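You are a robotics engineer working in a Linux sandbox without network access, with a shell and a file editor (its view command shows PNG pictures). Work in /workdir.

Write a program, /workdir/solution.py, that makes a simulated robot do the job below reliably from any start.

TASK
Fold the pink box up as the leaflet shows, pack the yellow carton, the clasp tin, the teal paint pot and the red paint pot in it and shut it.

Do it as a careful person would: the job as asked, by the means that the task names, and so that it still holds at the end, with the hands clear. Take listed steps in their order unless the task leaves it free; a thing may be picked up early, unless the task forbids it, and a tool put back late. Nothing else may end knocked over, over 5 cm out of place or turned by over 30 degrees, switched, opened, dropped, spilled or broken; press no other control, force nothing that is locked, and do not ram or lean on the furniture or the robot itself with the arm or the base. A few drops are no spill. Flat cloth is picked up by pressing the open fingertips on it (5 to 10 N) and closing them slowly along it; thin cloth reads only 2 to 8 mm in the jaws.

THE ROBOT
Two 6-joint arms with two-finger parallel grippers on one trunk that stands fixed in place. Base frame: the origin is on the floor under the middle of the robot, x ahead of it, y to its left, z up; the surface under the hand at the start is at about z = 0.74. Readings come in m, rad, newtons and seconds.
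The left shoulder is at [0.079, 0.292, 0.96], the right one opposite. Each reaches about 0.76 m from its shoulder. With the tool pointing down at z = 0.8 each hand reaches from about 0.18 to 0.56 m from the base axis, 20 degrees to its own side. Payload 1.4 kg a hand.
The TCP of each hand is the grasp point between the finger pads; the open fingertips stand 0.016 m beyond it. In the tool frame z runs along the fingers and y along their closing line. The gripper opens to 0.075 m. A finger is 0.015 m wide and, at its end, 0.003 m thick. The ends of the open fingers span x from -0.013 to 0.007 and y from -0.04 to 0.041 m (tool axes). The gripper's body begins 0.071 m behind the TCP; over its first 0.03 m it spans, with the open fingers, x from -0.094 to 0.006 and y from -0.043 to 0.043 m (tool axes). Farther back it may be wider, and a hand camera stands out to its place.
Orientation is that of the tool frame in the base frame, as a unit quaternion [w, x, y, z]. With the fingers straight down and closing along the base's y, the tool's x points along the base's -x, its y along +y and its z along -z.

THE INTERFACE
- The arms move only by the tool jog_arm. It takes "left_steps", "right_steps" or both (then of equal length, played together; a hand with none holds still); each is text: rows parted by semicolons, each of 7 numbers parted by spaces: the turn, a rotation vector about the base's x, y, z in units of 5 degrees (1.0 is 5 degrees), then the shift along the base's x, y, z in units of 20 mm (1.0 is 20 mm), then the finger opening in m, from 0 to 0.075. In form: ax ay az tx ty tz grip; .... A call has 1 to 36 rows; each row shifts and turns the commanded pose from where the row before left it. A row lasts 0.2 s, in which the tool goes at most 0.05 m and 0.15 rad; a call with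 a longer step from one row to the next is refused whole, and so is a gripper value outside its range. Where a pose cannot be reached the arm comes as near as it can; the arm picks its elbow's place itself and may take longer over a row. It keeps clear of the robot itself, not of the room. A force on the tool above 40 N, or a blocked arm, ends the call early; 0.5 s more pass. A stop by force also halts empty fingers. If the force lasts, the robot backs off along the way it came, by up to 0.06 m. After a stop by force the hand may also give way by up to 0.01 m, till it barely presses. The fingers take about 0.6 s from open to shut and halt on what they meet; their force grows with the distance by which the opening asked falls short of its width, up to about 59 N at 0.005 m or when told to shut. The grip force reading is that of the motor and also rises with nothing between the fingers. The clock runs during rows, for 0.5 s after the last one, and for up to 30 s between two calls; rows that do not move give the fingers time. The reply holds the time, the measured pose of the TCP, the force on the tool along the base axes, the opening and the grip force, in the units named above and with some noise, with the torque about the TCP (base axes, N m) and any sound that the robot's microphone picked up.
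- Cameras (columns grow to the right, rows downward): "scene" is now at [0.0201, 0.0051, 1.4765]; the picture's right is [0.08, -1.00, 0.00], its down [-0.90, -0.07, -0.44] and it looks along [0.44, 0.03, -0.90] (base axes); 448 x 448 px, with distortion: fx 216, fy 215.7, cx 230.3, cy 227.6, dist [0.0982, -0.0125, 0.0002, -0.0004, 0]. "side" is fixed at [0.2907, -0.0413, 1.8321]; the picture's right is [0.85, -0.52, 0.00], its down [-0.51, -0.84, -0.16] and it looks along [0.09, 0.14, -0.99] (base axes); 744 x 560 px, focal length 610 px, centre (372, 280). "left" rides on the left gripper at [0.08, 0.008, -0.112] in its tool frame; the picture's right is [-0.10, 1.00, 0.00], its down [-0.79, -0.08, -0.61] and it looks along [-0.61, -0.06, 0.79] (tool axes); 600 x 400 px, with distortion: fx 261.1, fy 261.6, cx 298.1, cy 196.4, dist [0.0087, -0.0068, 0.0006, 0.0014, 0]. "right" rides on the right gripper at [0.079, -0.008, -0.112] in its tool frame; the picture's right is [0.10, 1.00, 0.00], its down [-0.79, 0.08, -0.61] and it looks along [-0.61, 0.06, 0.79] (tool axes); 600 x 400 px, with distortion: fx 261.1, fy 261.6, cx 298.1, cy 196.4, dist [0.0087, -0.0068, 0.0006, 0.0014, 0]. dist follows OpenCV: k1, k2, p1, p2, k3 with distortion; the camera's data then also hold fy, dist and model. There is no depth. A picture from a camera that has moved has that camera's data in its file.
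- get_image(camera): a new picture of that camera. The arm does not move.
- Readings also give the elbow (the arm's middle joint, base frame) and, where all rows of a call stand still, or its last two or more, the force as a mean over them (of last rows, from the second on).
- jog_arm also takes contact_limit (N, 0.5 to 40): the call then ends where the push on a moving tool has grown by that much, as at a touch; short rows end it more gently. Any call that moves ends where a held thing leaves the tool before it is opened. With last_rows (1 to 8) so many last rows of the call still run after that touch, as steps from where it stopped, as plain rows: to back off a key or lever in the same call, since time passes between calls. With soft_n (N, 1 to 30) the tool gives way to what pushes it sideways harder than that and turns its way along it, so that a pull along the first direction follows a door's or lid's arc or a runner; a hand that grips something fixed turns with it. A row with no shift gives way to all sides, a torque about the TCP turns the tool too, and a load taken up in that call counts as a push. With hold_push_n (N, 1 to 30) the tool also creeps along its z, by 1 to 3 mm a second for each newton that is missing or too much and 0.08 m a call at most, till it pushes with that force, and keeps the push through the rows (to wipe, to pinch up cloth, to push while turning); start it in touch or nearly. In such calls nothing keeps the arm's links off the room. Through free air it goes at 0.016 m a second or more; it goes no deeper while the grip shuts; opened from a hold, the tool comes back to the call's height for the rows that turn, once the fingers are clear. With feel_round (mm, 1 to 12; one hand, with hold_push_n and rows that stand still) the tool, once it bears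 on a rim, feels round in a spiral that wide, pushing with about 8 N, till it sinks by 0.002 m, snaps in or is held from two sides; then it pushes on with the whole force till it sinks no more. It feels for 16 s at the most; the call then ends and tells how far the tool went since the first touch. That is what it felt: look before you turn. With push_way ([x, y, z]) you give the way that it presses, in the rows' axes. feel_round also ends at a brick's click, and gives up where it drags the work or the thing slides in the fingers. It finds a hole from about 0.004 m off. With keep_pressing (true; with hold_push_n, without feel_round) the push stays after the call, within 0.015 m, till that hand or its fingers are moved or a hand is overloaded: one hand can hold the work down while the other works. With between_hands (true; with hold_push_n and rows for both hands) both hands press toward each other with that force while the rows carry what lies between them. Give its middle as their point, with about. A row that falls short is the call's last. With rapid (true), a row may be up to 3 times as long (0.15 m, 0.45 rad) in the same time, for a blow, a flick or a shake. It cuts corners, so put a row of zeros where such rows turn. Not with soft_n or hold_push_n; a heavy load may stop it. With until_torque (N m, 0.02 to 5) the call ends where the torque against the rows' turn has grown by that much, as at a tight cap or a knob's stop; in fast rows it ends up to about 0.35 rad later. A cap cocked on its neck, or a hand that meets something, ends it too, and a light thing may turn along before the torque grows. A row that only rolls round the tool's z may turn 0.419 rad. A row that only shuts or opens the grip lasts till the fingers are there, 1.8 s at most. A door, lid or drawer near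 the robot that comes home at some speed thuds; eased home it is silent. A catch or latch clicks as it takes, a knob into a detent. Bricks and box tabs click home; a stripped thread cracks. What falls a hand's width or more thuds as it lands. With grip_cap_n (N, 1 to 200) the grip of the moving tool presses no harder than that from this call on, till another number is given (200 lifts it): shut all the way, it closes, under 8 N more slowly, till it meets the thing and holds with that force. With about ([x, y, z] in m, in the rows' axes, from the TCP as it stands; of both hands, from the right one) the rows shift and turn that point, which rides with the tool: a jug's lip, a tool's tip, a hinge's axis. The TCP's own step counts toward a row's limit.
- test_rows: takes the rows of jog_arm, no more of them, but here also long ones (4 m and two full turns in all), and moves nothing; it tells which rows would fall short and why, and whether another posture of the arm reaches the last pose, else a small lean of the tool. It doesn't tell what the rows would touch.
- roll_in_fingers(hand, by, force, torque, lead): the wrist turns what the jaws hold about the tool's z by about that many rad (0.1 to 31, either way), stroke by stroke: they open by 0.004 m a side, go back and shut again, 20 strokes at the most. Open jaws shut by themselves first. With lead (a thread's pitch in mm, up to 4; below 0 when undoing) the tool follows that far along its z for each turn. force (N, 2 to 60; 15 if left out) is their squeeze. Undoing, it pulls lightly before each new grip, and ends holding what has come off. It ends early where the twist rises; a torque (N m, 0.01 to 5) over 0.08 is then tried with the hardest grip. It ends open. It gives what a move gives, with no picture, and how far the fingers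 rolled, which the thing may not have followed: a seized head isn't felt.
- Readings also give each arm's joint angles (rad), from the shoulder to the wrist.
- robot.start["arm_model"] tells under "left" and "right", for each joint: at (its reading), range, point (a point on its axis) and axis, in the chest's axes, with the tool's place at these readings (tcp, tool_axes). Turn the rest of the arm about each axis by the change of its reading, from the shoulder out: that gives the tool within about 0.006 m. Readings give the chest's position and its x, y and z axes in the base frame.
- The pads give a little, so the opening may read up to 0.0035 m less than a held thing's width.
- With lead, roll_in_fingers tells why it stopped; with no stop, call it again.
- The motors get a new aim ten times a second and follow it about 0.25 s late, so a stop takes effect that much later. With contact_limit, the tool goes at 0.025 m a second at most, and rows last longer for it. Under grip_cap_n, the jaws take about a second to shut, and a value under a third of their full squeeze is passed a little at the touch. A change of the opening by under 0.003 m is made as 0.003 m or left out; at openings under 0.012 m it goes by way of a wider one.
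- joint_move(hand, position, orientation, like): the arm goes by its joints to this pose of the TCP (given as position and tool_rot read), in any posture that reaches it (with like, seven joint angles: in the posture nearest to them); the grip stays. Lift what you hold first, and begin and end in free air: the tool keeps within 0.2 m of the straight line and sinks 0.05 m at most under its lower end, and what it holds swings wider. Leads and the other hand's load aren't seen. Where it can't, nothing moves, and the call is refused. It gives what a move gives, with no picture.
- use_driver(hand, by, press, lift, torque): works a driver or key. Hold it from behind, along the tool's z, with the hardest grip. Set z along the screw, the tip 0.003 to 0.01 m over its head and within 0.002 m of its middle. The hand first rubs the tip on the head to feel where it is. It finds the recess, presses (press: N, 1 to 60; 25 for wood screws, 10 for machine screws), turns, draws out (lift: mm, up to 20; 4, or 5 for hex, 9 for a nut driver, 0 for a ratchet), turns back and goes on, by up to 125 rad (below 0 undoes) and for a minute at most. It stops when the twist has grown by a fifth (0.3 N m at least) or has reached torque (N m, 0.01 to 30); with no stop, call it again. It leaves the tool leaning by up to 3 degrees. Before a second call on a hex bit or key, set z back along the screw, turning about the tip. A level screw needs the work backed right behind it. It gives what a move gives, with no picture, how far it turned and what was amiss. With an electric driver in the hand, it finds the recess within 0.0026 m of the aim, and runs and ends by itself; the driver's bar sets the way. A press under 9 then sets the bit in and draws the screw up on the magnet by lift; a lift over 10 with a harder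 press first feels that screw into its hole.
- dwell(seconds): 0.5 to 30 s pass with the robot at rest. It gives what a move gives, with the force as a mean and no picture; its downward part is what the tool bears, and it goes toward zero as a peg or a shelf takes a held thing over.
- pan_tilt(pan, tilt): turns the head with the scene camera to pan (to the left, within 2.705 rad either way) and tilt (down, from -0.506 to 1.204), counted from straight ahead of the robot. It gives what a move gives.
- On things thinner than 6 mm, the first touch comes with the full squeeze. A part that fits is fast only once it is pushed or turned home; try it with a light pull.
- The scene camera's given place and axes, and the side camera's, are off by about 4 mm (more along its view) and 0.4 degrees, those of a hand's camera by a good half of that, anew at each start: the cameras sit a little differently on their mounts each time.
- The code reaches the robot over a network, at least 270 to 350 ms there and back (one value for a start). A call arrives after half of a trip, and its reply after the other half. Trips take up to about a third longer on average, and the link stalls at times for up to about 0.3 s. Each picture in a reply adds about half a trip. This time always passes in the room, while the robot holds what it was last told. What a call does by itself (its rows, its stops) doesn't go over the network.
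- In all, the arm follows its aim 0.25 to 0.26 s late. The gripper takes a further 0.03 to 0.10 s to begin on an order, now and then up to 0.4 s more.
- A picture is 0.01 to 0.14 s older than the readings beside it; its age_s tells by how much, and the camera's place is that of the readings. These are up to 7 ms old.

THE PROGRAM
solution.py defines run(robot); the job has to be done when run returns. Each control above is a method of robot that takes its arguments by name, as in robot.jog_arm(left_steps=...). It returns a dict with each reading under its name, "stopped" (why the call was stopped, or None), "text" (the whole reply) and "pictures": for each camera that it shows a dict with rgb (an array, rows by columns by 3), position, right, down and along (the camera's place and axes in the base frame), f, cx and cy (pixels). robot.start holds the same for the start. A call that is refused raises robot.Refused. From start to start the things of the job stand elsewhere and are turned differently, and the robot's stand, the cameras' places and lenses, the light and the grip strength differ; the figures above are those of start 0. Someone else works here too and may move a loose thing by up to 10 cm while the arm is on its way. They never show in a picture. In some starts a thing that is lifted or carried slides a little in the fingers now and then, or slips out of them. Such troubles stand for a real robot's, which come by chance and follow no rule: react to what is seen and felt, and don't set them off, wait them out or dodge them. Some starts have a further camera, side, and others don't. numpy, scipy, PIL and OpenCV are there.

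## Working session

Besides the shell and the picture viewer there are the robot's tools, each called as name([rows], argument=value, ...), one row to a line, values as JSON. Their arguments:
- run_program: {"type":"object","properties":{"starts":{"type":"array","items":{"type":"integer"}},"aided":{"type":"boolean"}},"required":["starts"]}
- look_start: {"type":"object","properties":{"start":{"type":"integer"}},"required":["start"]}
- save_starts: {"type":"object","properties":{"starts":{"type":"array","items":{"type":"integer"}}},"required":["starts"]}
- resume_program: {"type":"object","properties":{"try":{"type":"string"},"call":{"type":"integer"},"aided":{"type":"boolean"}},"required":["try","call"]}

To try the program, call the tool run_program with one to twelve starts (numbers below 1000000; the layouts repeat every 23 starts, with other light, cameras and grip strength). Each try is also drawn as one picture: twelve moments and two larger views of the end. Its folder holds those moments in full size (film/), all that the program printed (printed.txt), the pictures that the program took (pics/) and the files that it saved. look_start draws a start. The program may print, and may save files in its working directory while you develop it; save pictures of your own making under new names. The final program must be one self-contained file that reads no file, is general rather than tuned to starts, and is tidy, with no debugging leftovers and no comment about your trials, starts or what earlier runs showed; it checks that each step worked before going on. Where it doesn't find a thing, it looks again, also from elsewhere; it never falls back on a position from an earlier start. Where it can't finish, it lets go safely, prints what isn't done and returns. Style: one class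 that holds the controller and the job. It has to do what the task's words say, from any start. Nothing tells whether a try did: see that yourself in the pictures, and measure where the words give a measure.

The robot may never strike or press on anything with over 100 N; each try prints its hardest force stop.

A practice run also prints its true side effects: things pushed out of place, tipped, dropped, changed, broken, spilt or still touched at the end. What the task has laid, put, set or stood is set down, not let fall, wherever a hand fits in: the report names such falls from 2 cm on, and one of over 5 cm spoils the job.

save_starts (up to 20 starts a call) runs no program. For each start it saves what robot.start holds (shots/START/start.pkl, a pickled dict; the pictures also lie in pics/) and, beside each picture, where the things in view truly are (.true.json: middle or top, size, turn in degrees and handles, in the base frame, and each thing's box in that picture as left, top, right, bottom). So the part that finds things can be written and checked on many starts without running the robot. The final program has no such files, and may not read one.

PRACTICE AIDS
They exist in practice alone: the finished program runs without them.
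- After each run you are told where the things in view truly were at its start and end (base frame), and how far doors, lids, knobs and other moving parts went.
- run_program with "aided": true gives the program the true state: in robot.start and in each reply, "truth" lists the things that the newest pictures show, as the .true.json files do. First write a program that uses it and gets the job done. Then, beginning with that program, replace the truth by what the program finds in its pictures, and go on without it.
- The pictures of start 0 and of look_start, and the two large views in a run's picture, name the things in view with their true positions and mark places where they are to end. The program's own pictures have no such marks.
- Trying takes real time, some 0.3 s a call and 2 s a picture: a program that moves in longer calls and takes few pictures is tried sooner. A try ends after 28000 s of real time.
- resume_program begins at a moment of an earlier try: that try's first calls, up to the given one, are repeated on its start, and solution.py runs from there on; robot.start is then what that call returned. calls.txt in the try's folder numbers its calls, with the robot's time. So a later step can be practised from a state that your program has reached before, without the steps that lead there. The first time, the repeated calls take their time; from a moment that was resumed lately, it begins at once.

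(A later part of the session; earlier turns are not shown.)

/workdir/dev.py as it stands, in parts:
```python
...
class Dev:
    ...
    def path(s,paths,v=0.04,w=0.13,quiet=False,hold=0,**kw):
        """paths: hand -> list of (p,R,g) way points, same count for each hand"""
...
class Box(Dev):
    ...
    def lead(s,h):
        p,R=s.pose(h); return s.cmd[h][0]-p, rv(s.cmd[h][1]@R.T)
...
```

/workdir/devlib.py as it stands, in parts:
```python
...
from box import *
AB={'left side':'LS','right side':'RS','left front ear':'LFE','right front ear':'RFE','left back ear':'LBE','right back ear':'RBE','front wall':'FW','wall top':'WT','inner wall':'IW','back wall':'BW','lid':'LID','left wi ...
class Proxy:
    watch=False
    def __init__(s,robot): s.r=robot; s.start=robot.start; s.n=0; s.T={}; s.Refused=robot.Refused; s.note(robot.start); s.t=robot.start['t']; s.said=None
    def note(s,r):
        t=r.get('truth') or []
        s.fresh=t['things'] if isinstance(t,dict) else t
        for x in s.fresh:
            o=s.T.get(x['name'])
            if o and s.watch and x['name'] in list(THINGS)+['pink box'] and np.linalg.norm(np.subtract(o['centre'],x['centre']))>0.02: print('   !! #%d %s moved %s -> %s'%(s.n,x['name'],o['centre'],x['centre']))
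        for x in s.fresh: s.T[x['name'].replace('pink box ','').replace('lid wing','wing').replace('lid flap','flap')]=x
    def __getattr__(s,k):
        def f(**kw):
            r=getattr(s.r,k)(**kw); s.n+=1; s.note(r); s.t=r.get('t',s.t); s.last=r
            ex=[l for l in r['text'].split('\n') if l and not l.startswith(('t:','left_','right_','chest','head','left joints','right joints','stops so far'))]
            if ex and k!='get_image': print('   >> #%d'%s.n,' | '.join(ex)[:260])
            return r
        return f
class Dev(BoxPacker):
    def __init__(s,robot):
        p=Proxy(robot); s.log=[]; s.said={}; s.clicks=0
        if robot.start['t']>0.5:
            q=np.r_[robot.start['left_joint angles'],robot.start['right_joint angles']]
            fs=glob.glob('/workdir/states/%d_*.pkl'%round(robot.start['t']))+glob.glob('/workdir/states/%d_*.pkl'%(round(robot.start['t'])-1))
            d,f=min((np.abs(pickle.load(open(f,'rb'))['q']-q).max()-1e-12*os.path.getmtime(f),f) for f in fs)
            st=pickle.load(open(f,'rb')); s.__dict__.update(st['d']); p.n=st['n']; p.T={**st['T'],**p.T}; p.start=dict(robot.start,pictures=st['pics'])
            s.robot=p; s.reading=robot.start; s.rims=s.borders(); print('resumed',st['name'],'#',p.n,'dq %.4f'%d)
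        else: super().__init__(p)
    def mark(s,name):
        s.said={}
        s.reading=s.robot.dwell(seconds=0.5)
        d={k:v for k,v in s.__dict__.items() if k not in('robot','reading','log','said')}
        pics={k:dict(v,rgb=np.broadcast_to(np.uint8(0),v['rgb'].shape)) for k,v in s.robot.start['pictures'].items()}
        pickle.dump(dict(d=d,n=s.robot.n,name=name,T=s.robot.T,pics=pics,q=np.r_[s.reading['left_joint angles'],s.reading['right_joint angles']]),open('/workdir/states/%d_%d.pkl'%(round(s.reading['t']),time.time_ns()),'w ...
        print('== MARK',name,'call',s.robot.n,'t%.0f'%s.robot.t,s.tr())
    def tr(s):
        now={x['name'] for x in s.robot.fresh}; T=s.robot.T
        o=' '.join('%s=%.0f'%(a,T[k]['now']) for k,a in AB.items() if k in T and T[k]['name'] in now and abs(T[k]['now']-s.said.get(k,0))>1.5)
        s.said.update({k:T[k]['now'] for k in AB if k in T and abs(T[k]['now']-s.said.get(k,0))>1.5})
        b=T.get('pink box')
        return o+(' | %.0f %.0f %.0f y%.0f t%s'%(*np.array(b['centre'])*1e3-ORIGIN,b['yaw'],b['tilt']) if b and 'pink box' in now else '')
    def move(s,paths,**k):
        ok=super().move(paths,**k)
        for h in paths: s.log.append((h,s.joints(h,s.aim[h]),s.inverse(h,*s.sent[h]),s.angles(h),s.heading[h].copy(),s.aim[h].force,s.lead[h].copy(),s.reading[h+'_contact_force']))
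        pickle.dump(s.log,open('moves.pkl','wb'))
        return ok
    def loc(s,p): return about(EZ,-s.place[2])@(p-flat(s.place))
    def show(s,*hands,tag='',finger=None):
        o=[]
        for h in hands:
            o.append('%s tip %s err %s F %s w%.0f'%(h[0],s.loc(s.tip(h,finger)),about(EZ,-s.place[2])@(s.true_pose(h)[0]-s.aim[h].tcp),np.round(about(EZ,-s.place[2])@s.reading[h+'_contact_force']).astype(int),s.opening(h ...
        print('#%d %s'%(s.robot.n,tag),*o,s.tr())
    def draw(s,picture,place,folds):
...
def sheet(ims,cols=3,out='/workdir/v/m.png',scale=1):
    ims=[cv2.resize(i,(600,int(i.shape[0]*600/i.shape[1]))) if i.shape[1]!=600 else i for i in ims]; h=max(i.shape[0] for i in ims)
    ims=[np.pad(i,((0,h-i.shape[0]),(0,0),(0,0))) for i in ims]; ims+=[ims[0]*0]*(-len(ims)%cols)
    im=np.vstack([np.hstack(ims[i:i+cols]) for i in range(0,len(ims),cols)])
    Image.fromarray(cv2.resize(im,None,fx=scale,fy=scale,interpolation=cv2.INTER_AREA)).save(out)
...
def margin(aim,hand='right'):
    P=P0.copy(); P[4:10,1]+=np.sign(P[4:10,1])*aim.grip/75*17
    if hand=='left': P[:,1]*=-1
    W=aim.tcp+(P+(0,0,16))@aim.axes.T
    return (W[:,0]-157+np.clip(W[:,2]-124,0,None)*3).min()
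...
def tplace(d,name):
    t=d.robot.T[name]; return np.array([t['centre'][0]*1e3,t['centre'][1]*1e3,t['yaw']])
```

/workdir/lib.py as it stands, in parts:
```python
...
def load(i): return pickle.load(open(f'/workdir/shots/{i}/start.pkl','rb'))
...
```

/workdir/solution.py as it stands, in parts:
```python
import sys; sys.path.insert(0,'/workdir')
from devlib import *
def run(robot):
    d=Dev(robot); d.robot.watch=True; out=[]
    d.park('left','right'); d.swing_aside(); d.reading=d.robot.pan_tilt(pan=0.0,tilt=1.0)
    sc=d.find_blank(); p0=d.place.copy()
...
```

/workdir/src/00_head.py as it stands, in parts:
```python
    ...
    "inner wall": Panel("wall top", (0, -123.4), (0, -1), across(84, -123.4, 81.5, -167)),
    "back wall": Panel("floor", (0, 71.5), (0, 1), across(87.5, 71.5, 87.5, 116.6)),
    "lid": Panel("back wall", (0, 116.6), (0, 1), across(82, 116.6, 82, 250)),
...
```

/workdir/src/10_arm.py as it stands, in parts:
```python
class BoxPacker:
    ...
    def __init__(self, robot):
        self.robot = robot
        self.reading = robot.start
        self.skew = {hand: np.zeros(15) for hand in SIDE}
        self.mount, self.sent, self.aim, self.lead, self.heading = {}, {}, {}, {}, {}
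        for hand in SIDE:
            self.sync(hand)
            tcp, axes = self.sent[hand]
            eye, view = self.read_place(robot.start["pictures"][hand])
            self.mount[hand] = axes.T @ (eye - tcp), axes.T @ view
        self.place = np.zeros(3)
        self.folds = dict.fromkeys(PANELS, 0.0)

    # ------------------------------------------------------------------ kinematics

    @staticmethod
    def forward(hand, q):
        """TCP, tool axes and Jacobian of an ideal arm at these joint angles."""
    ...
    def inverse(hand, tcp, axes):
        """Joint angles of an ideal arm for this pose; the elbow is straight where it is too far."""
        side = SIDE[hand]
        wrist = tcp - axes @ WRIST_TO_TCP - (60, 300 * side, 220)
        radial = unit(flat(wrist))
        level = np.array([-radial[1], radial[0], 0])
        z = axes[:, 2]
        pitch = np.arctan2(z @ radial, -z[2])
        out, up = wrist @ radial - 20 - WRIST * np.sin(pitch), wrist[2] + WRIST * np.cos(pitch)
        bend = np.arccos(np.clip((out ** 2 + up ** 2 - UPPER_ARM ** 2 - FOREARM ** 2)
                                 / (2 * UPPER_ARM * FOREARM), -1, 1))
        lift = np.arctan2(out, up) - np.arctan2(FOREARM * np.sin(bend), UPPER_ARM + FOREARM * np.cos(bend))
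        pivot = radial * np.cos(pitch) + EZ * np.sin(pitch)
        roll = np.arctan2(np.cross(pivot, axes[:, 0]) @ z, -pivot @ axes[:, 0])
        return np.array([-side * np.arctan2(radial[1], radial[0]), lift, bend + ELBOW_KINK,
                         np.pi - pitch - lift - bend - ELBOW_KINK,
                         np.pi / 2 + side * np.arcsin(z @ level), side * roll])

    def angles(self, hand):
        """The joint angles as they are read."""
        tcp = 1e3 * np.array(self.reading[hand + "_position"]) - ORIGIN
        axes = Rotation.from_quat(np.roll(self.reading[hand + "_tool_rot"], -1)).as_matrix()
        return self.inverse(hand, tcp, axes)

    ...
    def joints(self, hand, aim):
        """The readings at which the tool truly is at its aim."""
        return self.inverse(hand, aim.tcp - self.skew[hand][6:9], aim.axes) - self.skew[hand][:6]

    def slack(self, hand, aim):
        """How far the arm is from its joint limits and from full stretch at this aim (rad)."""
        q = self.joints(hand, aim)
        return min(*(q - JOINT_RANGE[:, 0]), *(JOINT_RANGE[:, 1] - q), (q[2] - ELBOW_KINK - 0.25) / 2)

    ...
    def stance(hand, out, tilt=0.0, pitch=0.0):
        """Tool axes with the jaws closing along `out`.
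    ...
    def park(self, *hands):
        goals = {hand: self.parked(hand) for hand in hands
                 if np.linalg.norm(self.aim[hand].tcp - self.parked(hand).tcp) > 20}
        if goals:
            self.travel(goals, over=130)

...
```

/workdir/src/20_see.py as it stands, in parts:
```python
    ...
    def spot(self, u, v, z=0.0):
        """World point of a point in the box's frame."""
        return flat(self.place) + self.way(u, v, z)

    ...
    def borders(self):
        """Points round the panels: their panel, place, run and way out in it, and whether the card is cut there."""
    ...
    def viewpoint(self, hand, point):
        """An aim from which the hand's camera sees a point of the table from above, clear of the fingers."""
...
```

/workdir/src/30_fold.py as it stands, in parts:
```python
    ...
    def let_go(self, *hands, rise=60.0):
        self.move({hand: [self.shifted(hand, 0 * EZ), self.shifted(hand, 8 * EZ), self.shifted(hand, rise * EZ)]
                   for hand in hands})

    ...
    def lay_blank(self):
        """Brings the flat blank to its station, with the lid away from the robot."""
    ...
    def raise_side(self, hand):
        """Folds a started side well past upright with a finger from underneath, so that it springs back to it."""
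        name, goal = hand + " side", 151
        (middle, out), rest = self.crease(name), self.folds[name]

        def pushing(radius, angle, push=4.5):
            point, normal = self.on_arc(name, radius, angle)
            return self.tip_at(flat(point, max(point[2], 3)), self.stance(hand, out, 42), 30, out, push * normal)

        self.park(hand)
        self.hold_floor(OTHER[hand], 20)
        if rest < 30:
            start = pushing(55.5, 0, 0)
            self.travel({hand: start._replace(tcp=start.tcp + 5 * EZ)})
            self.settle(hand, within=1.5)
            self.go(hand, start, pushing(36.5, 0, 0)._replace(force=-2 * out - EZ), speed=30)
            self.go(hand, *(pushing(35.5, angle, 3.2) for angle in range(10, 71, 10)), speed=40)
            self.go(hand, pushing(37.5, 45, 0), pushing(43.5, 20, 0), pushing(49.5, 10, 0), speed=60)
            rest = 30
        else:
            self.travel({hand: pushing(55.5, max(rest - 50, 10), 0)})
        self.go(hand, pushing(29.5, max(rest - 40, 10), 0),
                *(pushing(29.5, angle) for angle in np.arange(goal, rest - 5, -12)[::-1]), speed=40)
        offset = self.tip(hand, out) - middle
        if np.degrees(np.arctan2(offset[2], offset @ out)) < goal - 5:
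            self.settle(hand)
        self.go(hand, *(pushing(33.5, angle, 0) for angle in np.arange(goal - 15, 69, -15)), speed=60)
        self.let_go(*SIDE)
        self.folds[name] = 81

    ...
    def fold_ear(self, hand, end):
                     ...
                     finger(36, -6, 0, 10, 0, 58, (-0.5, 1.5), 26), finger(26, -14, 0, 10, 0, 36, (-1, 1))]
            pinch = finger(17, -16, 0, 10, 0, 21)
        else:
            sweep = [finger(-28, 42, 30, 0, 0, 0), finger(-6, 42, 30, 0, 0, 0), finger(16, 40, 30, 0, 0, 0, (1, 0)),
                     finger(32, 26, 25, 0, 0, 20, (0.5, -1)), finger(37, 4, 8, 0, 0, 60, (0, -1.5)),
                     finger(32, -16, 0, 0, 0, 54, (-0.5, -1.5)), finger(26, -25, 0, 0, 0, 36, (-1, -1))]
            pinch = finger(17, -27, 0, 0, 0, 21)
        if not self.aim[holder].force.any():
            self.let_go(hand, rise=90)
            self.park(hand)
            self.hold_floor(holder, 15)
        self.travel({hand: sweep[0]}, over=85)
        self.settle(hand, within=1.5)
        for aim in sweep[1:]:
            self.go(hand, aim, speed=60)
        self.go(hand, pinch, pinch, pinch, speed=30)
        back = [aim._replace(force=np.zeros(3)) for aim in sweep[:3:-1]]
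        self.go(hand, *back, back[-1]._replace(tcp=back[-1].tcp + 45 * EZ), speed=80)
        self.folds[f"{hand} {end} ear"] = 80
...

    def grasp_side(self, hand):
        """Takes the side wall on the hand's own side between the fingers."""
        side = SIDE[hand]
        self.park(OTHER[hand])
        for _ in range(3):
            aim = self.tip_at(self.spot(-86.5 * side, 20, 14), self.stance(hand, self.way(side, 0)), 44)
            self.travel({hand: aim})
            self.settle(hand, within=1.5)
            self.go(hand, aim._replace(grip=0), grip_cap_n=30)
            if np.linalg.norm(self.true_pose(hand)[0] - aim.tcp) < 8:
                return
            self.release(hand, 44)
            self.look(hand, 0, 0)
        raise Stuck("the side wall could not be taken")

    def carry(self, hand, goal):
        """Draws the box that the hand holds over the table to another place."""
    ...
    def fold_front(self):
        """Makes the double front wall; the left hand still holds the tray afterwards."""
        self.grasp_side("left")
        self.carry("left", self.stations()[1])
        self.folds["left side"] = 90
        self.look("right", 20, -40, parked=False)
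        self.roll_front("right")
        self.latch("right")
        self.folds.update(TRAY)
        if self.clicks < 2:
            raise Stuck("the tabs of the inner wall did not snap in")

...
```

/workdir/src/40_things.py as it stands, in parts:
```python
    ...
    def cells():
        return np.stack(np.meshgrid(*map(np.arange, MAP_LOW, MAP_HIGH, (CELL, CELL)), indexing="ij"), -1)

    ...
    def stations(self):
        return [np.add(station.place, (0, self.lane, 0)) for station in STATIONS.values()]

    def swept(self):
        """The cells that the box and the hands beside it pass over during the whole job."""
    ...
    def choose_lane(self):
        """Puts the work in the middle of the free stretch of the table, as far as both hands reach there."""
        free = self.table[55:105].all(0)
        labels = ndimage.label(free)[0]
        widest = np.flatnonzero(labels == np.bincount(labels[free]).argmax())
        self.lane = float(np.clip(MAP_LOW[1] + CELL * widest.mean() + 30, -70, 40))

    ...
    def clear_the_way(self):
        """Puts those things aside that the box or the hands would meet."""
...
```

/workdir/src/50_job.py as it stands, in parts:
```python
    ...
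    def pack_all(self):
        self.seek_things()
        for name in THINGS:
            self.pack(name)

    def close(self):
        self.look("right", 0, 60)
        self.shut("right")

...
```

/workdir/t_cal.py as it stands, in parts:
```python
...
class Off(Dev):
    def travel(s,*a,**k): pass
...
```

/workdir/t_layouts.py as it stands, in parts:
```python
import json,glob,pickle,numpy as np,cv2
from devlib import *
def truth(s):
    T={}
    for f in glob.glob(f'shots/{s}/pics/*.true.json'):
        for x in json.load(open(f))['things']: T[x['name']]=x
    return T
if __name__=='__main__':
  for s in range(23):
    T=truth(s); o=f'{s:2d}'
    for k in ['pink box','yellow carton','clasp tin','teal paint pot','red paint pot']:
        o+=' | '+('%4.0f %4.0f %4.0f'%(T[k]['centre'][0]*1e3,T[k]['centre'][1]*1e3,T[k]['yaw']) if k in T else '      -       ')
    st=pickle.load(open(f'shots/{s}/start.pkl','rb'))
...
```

```bash
cd /workdir && python3 - <<'E'
import re
s=open('src/10_arm.py').read()
s=s.replace("""        self.folds = dict.fromkeys(PANELS, 0.0)

""","""        self.folds = dict.fromkeys(PANELS, 0.0)
        self.rims = self.borders()
        self.things, self.packed = {}, []
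        self.table, self.lane, self.clicks = None, 0.0, 0

""",1)
open('src/10_arm.py','w').write(s)
d=open('devlib.py').read()
d=d.replace("class Proxy:","""_LOG=[None]
def log(*a):
    if _LOG[0] is None: _LOG[0]=open('log.txt','w')
    print(*a,file=_LOG[0],flush=True)
class Proxy:""")
d=d.replace("print('   !! #%d","log('   !! #%d").replace("print('   >> #%d'","log('   >> #%d'").replace("print('== MARK'","log('== MARK'").replace("print('resumed'","log('resumed'")
d=d.replace("""        for h in paths: s.log.append((h,s.joints(h,s.aim[h]),s.inverse(h,*s.sent[h]),s.angles(h),s.heading[h].copy(),s.aim[h].force,s.lead[h].copy(),s.reading[h+'_contact_force']))
        pickle.dump(s.log,open('moves.pkl','wb'))
        return ok
""","""        names=[]; f=sys._getframe(1)
        while f and f.f_code.co_filename=='box.py': names.append('%s'%f.f_code.co_name); f=f.f_back
        names=[n for n in names if n not in('go','insist')]
        s.show(*paths,tag='<'.join(names[:3])+('' if ok else ' STOP'))
        return ok
    def note(s,*w): log('   note',*[np.round(x,2) if isinstance(x,float) else x for x in w],*(['T',tplace(s,w[1])] if len(w)>1 and isinstance(w[1],str) and w[1] in s.robot.T and 'yaw' in s.robot.T[w[1]] else []))
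    def measure(s,picture,names):
        ok=super().measure(picture,names); T=s.robot.T
        log('   LOOK #%d'%s.robot.n,ok,'share %.2f'%s.share,s.place,*(['err',s.place-tplace(s,'pink box')] if 'pink box' in T else []),' '.join('%s %.0f/%s'%(AB[k],s.folds[k],'%.0f'%T[k]['now'] if k in T else '?') for k in names))
        return ok
""")
d=d.replace("print('#%d %s'%(s.robot.n,tag),*o,s.tr())","log('#%d t%.0f %s'%(s.robot.n,s.robot.t,tag),*o,s.tr())")
d+='''
def play(robot,first=None,last=None):
    import traceback
    d=Dev(robot); d.robot.watch=True; out=[]
    steps=d.steps(); names=[f.__name__ for f in steps]
    k=names.index(first) if first else (names.index(d.done)+1 if hasattr(d,'done') else 0)
    try:
        for f in steps[k:names.index(last)+1 if last else None]:
            f(); d.done=f.__name__; d.mark(f.__name__); out.append('%s#%d'%(f.__name__,d.robot.n))
        d.park(*SIDE)
    except Exception as e:
        log(traceback.format_exc()); out.append('FAIL#%d %s: %r'%(d.robot.n,f.__name__,e))
    print(*out,'t%.0f'%d.robot.t)
    return d
'''
open('devlib.py','w').write(d)
open('solution.py','w').write('''import sys; sys.path.insert(0,'/workdir')
from devlib import *
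def run(robot):
    play(robot)
''')
E
python3 -c "
import devlib"; python3 -m pyflakes --version 2>/dev/null; cat src/*.py > /tmp/all.py; python3 -m pyflakes /tmp/all.py 2>&1 | head
```

```text
python3.13: No module named pyflakes
```

```bash
cd /workdir && cat > dry.py <<'E'
"""kinematic dry run: no physics, perfect sight"""
import sys,pickle,collections
from devlib import *
import box
from t_layouts import truth
class Fake:
    def __init__(s,st): s.start=st
class Dry(BoxPacker):
    def __init__(s,layout=1,lane=None):
        st=pickle.load(open(f'shots/{layout}/start.pkl','rb')); super().__init__(Fake(st)); s.low=collections.defaultdict(lambda:[9,None]); s.trunk=collections.defaultdict(lambda:999)
        T=truth(layout); tp=lambda k:np.array([T[k]['centre'][0]*1e3,T[k]['centre'][1]*1e3,T[k]['yaw']])
        s.place=tp('pink box'); s.things={k:tp(k) for k in THINGS}; s.dur=0; s.ev=[]; s.width={h:75 for h in SIDE}
    def true_pose(s,hand,q=None,skew=None):
        if q is None and hand in s.aim: return s.aim[hand].tcp,s.aim[hand].axes
        return super().true_pose(hand,q,skew)
    def holds(s,name): return True
    def move(s,paths,speed=200.0,**o):
        names=[]; f=sys._getframe(1)
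        while f and f.f_code.co_filename=='box.py': names.append(f.f_code.co_name); f=f.f_back
        tag='<'.join([n for n in names if n not in('go','insist','travel','press','let_go','settle','release')][:2])
        n=0
        for h,aims in paths.items():
            rows=s.rows(h,aims,speed); n=max(n,len(rows))
            for r in rows:
                sl=s.slack(h,r[1])
                if sl<s.low[tag,h][0]: s.low[tag,h]=[sl,s.joints(h,r[1])]
                s.trunk[tag,h]=min(s.trunk[tag,h],margin(r[1],h))
            _,s.aim[h],s.sent[h],s.heading[h]=rows[-1]
        s.dur+=n*.2+.9; s.clicks=2
        return True
    def look(s,hand,u,v,*names,parked=True):
        if s.aim[OTHER[hand]].force.any(): s.let_go(OTHER[hand],rise=90)
        if parked: s.park(OTHER[hand])
        s.travel({hand:s.viewpoint(hand,s.spot(u,v))},over=125)
        for n in names:
            if 'wing' in n and s.folds[n]>0: s.folds[n]=92
    def shoot(s,c): return None
    def match(s,p,name,exp,*a): return exp.copy(),1.0
    def seek_things(s): s.ev.append('seek')
    def put(s,name,pitch,goal,floor=0.0):
        s.ev.append('%s p%d %s>%s'%(name[:4],pitch,s.things[name].round().astype(int),goal.round().astype(int))); return super().put(name,pitch,goal,floor)
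    def report(s,lim=0.08):
        for k,(sl,q) in s.low.items():
            if sl<lim or s.trunk[k]<5: print('    ',k,'slack %.2f'%sl,np.round(q,2).tolist(),'trunk %.0f'%s.trunk[k])
if __name__=='__main__':
    for lane in (-100,-70,-40,0,40,80):
        d=Dry(1); d.lane=lane; d.park(*SIDE); d.low.clear(); d.place=d.stations()[0].astype(float)+(40,30,30); print('lane',lane)
        d.things={}
        for f in d.lay_blank,d.fold_sides,d.fold_ears,d.fold_front,d.fold_lid: f()
        d.things={'yellow carton':np.array([350,lane-260,0.]),'clasp tin':np.array([450,lane-260,0]),'teal paint pot':np.array([350,lane+260,0]),'red paint pot':np.array([450,lane+260,0])}
        d.pack_all(); d.close(); d.report(); print(d.dur,d.ev)
E
python3 dry.py
```

```text
lane -100
     ('park', 'left') slack -0.12 [0.76, 1.31, 0.24, 1.59, 1.57, -0.81] trunk 211
     ('fold_ear<repeat', 'right') slack -0.25 [0.48, 0.87, 0.64, 1.79, 1.49, 0.47] trunk 24
     ('park<fold_ear', 'right') slack -0.20 [0.46, 0.76, 0.76, 1.74, 1.5, 0.45] trunk 521
     ('roll_front<fold_front', 'right') slack -0.40 [-0.07, -0.27, 2.68, 0.59, 1.01, -2.45] trunk 20
     ('latch<fold_front', 'right') slack 0.05 [0.36, 0.59, 1.94, 0.72, 1.33, -2.01] trunk 135
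     ('park<fold_lid', 'right') slack 0.05 [0.36, 0.39, 1.78, 1.08, 1.33, -2.01] trunk 225
     ('carry<fold_lid', 'left') slack -0.12 [0.69, 1.47, 0.24, 1.43, 1.57, 0.07] trunk 162
     ('fold_lid', 'left') slack -0.12 [0.76, 1.48, 0.24, 1.42, 1.57, -0.81] trunk 200
     ('fold_lid_part<repeat', 'left') slack -0.12 [0.91, 1.34, 0.24, 1.18, 1.5, 0.95] trunk 114
524.7000000000008 ['seek', 'yell p32 [ 350 -360 -180]>[ 371  -60 -180]', 'clas p24 [ 450 -360  120]>[ 445  -60 -180]', 'teal p24 [350 160 150]>[ 432  -11 -270]', 'red  p24 [450 160 165]>[ 368  -11 -270]']
lane -70
     ('park', 'left') slack -0.12 [0.72, 1.3, 0.24, 1.6, 1.57, -0.85] trunk 211
     ('fold_ear<repeat', 'right') slack -0.44 [0.54, 1.08, 0.24, 1.97, 1.48, 0.53] trunk 24
     ('park<fold_ear', 'right') slack -0.39 [0.51, 0.97, 0.37, 1.92, 1.49, 0.51] trunk 521
     ('roll_front<fold_front', 'right') slack -0.19 [0.11, -0.3, 2.71, 0.48, 1.04, -2.25] trunk 20
     ('carry<fold_lid', 'left') slack -0.12 [0.66, 1.47, 0.24, 1.43, 1.57, -0.2] trunk 162
     ('fold_lid', 'left') slack -0.12 [0.72, 1.48, 0.24, 1.42, 1.57, -0.85] trunk 200
     ('fold_lid_part<repeat', 'left') slack -0.12 [0.88, 1.33, 0.24, 1.19, 1.49, 0.93] trunk 114
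522.7000000000008 ['seek', 'yell p32 [ 350 -330 -180]>[ 371  -30 -180]', 'clas p24 [ 450 -330  120]>[ 445  -30 -180]', 'teal p24 [350 190 165]>[ 432   19 -270]', 'red  p24 [450 190 165]>[ 368   19 -270]']
lane -40
     ('park', 'left') slack -0.12 [0.68, 1.29, 0.24, 1.61, 1.57, -0.89] trunk 211
     ('fold_ear<repeat', 'right') slack -0.28 [0.63, 0.94, 0.46, 1.81, 1.52, 0.62] trunk 24
     ('park<fold_ear', 'right') slack -0.21 [0.57, 0.78, 0.63, 1.75, 1.53, 0.57] trunk 521
     ('roll_front<fold_front', 'right') slack -0.00 [0.28, -0.3, 2.71, 0.38, 1.09, -2.06] trunk 20
     ('carry<fold_lid', 'left') slack -0.12 [0.63, 1.47, 0.24, 1.43, 1.57, -0.47] trunk 162
     ('fold_lid', 'left') slack -0.12 [0.68, 1.48, 0.24, 1.43, 1.57, -0.89] trunk 200
520.3000000000008 ['seek', 'yell p32 [ 350 -300 -180]>[ 371    0 -180]', 'clas p24 [ 450 -300  120]>[ 445    0 -180]', 'teal p24 [350 220 165]>[ 432   49 -270]', 'red  p24 [450 220 165]>[ 368   49 -270]']
lane 0
     ('park', 'left') slack -0.12 [0.62, 1.28, 0.24, 1.62, 1.57, -0.95] trunk 211
     ('fold_ear<repeat', 'right') slack -0.30 [0.73, 0.98, 0.32, 1.84, 1.57, 0.73] trunk 24
     ('park<fold_ear', 'right') slack -0.25 [0.7, 0.88, 0.46, 1.78, 1.57, 0.7] trunk 521
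     ('carry<fold_lid', 'left') slack 0.07 [0.62, 1.28, 0.63, 1.23, 1.57, -0.95] trunk 162
     ('fold_lid', 'left') slack -0.12 [0.62, 1.34, 0.24, 1.57, 1.57, -0.95] trunk 200
519.5000000000007 ['seek', 'yell p32 [ 350 -260 -180]>[ 371   40 -180]', 'clas p24 [ 450 -260  120]>[ 445   40 -180]', 'teal p24 [350 260 165]>[ 432   89 -270]', 'red  p24 [ 450  260 -180]>[ 368   89 -270]']
lane 40
     ('fold_ear<repeat', 'right') slack -0.30 [0.85, 1.01, 0.24, 1.84, 1.64, 0.84] trunk 24
     ('park<fold_ear', 'right') slack -0.32 [0.81, 0.98, 0.24, 1.85, 1.64, 0.81] trunk 521
519.7000000000006 ['seek', 'yell p32 [ 350 -220 -180]>[ 371   80 -180]', 'clas p24 [ 450 -220 -105]>[ 445   80 -180]', 'teal p24 [ 350  300 -180]>[ 432  129 -270]', 'red  p24 [ 450  300 -180]>[ 368  129 -270]']
lane 80
     ('fold_ear<repeat', 'right') slack -0.27 [0.96, 1.0, 0.24, 1.8, 1.71, 0.95] trunk 24
     ('park<fold_ear', 'right') slack -0.28 [0.92, 0.97, 0.24, 1.82, 1.71, 0.91] trunk 521
     ('put', 'right') slack -0.12 [0.87, 1.38, 0.24, 1.25, 1.89, 0.83] trunk 29
     ('park<take', 'right') slack -0.12 [0.87, 1.28, 0.24, 1.34, 1.89, 0.83] trunk 289
521.5000000000008 ['seek', 'yell p32 [ 350 -180 -180]>[ 371  120 -180]', 'clas p24 [ 450 -180 -105]>[ 445  120 -180]', 'teal p24 [ 350  340 -165]>[ 432  169 -270]', 'red  p24 [ 450  340 -180]>[ 368  169 -270]']
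```

```bash
cd /workdir && python3 - <<'E'
def sub(f,a,b,n=1):
    s=open(f).read(); assert a in s,(f,a); open(f,'w').write(s.replace(a,b) if n==0 else s.replace(a,b,n))
sub('src/30_fold.py',"""            self.let_go(hand, rise=90)
            self.park(hand)
            self.hold_floor""","""            self.park(hand)
            self.hold_floor""")
sub('src/10_arm.py',"/ (2 * UPPER_ARM * FOREARM), -1, 1))","/ (2 * UPPER_ARM * FOREARM), -1, 0.985))")
sub('src/10_arm.py',"the elbow is straight where it is too far","the elbow is nearly straight where it is too far")
sub('src/30_fold.py',"def grasp_side(self, hand):","def grasp_side(self, hand, pitch=0.0):")
sub('src/30_fold.py',"self.stance(hand, self.way(side, 0)), 44)","self.stance(hand, self.way(side, 0), 0, pitch), 44)")
sub('src/30_fold.py',"""        self.grasp_side("left")
        self.carry("left", self.stations()[3])""","""        self.grasp_side("left", 20)
        self.carry("left", self.stations()[3])""")
sub('src/40_things.py',"+ 30, -70, 40))","+ 30, -35, 40))")
E
sed -i 's/for lane in (-100,-70,-40,0,40,80)/for lane in (-35,0,40)/' dry.py; python3 dry.py; ls v/map*
```

```text
lane -35
     ('roll_front<fold_front', 'right') slack 0.02 [0.31, -0.29, 2.71, 0.37, 1.1, -2.03] trunk 20
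515.5000000000007 ['seek', 'yell p32 [ 350 -295 -180]>[ 371    5 -180]', 'clas p24 [ 450 -295  120]>[ 445    5 -180]', 'teal p24 [350 225 165]>[ 432   54 -270]', 'red  p24 [450 225 165]>[ 368   54 -270]']
lane 0
515.9000000000005 ['seek', 'yell p32 [ 350 -260 -180]>[ 371   40 -180]', 'clas p24 [ 450 -260  120]>[ 445   40 -180]', 'teal p24 [350 260 165]>[ 432   89 -270]', 'red  p24 [ 450  260 -180]>[ 368   89 -270]']
lane 40
515.9000000000005 ['seek', 'yell p32 [ 350 -220 -180]>[ 371   80 -180]', 'clas p24 [ 450 -220 -105]>[ 445   80 -180]', 'teal p24 [ 350  300 -180]>[ 432  129 -270]', 'red  p24 [ 450  300 -180]>[ 368  129 -270]']
v/map23.pkl
v/map25.pkl
v/map26.pkl
v/map27.pkl
v/map29.pkl
v/map33.pkl
v/map35.pkl
v/map38.pkl
v/map39.pkl
v/map41.pkl
v/map43.pkl
v/map44.pkl
```

```bash
cd /workdir && cat > dry2.py <<'E'
from dry import *
import glob,traceback
ims=[]
for f in sorted(glob.glob('v/map*.pkl')):
    n=int(f[5:7]); place,things,table,T=pickle.load(open(f,'rb'))
    d=Dry(n%23); d.table=table; d.place=place; d.things={k:np.array(v) for k,v in things.items()}; d.choose_lane(); d.park(*SIDE); d.low.clear(); sw=d.swept(); t0=dict(d.things)
    t=time.process_time()
    try:
        d.clear_the_way(); t1=dict(d.things); d.lay_blank(); d.place=d.stations()[3].astype(float); d.folds.update(TRAY); d.folds.update({'back wall':14,'left wing':92,'right wing':92,'flap':50}); d.pack_all()
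    except Stuck as e: print('STUCK',e); t1=dict(d.things)
    print(n%23,'lane %.0f cpu %.1f'%(d.lane,time.process_time()-t),*[e for e in d.ev if e!='seek'],sep=' | '); d.report(0.03)
    im=np.dstack([table*120+sw*60]*3).astype(np.uint8)
    for k in t0:
        im[d.gap(k,t0[k],d.cells())<0]=(255,0,0); im[d.gap(k,t1[k],d.cells())<0]=(0,255,0)
    ims.append(np.ascontiguousarray(im[::-1,::-1]))
sheet(ims,3,scale=0.75)
E
python3 dry2.py
```

```text
0 | lane -2 cpu 1.3 | teal p24 [392 206 165]>[ 390  268 -180] | yell p16 [ 320 -245  156]>[ 318 -308 -180] | clas p24 [ 496 -202 -165]>[ 546 -284 -180] | yell p16 [ 318 -308 -180]>[ 371   38 -180] | clas p24 [ 546 -284 -180]>[ 445   38 -180] | teal p24 [ 390  268 -180]>[ 432   87 -270] | red  p24 [274 267 120]>[ 368   87 -270]
2 | lane -35 cpu 1.3 | red  p24 [524  96 150]>[426 232 165] | teal p24 [361  62 135]>[318 148 150] | yell p24 [ 364 -303  150]>[ 330 -404 -180] | yell p24 [ 330 -404 -180]>[ 371    5 -180] | clas p24 [ 530 -368  165]>[ 445    5 -180] | teal p24 [318 148 105]>[ 432   54 -270] | red  p24 [426 232 165]>[ 368   54 -270]
3 | lane 40 cpu 1.1 | yell p24 [ 333 -184  115]>[ 342 -344 -180] | clas p24 [ 430  -80 -150]>[ 534 -236 -165] | yell p24 [ 342 -344 -180]>[ 371   80 -180] | clas p24 [ 534 -236 -165]>[ 445   80 -180] | teal p24 [ 544  340 -180]>[ 432  129 -270] | red  p24 [ 384  372 -165]>[ 368  129 -270]
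4 | lane -2 cpu 1.6 | red  p24 [442 -87 135]>[ 438  328 -180] | yell p24 [ 394 -308  -94]>[ 342 -392 -180] | clas p24 [ 322 -142 -150]>[ 330 -284 -180] | yell p24 [ 342 -392 -180]>[ 371   38 -180] | clas p24 [ 330 -284 -180]>[ 445   38 -180] | teal p24 [ 288  302 -120]>[ 432   87 -270] | red  p24 [ 438  328 -180]>[ 368   87 -270]
6 | lane -35 cpu 1.2 | teal p24 [548 124 165]>[ 534  256 -180] | clas p24 [ 515 -281 -180]>[ 546 -320 -180] | yell p8 [ 278 -298  147]>[ 354 -320 -180] | yell p24 [ 354 -320 -180]>[ 371    5 -180] | clas p24 [ 546 -320 -180]>[ 445    5 -180] | teal p24 [ 534  256 -180]>[ 432   54 -270] | red  p24 [284 164 120]>[ 368   54 -270]
10 | lane 40 cpu 1.5 | yell p24 [ 520 -106 -175]>[ 558 -260 -180] | clas p24 [ 360 -148 -150]>[ 330 -248 -165] | yell p24 [ 558 -260 -180]>[ 371   80 -180] | clas p24 [ 330 -248 -165]>[ 445   80 -180] | teal p-8 [206 258 165]>[ 342  232 -180] | teal p16 [ 342  232 -180]>[ 432  129 -270] | red  p24 [ 317  348 -150]>[ 368  129 -270]
12 | lane -10 cpu 1.3 | red  p24 [404 193 165]>[ 402  256 -180] | yell p8 [ 290 -236 -176]>[ 342 -392 -180] | clas p24 [ 266 -112 -105]>[ 330 -296 -180] | yell p24 [ 342 -392 -180]>[ 371   30 -180] | clas p24 [ 330 -296 -180]>[ 445   30 -180] | teal p24 [ 379  335 -180]>[ 432   79 -270] | red  p24 [ 402  256 -180]>[ 368   79 -270]
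15 | lane 40 cpu 1.0 | yell p24 [ 370 -112  -72]>[ 330 -260 -180] | clas p24 [ 492 -101 -150]>[ 534 -236 -165] | yell p24 [ 330 -260 -180]>[ 371   80 -180] | clas p24 [ 534 -236 -165]>[ 445   80 -180] | teal p24 [ 352  354 -165]>[ 432  129 -270] | red  p24 [ 418  408 -165]>[ 368  129 -270]
16 | lane 0 cpu 1.7 | red  p24 [346 219 165]>[ 354  280 -180] | teal p24 [ 506  257 -180]>[ 510  292 -180] | yell p8 [ 274 -180  148]>[ 318 -308 -180] | clas p24 [ 382 -192 -165]>[ 390 -392  165] | yell p16 [ 318 -308 -180]>[ 371   40 -180] | clas p24 [ 390 -392  165]>[ 445   40 -180] | teal p24 [ 510  292 -180]>[ 432   89 -270] | red  p24 [ 354  280 -180]>[ 368   89 -270]
18 | lane 2 cpu 1.5 | teal p24 [574 168 165]>[ 522  292 -180] | yell p24 [ 414 -208 -148]>[ 342 -380 -180] | yell p24 [ 342 -380 -180]>[ 371   42 -180] | clas p41 [ 688 -194 -165]>[ 534 -224 -120] | clas p16 [ 534 -224 -180]>[ 445   42 -180] | teal p24 [ 522  292 -180]>[ 432   91 -270] | red  p24 [390 249 165]>[ 368   91 -270]
20 | lane -35 cpu 1.2 | red  p32 [608  55 150]>[ 522  256 -180] | teal p24 [573 116 165]>[438 244 165] | yell p24 [ 434 -274 -159]>[ 354 -428 -180] | yell p24 [ 354 -428 -180]>[ 371    5 -180] | clas p24 [ 552 -314 -180]>[ 445    5 -180] | teal p24 [438 244 165]>[ 432   54 -270] | red  p24 [ 522  256 -180]>[ 368   54 -270]
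21 | lane -35 cpu 1.1 | red  p24 [515 194 165]>[ 510  256 -180] | yell p50 [ 655 -254 -118]>[ 558 -332 -180] | yell p24 [ 558 -332 -180]>[ 371    5 -180] | clas p16 [ 324 -312 -180]>[ 445    5 -180] | teal p24 [264 158 105]>[ 432   54 -270] | red  p24 [ 510  256 -180]>[ 368   54 -270]
```

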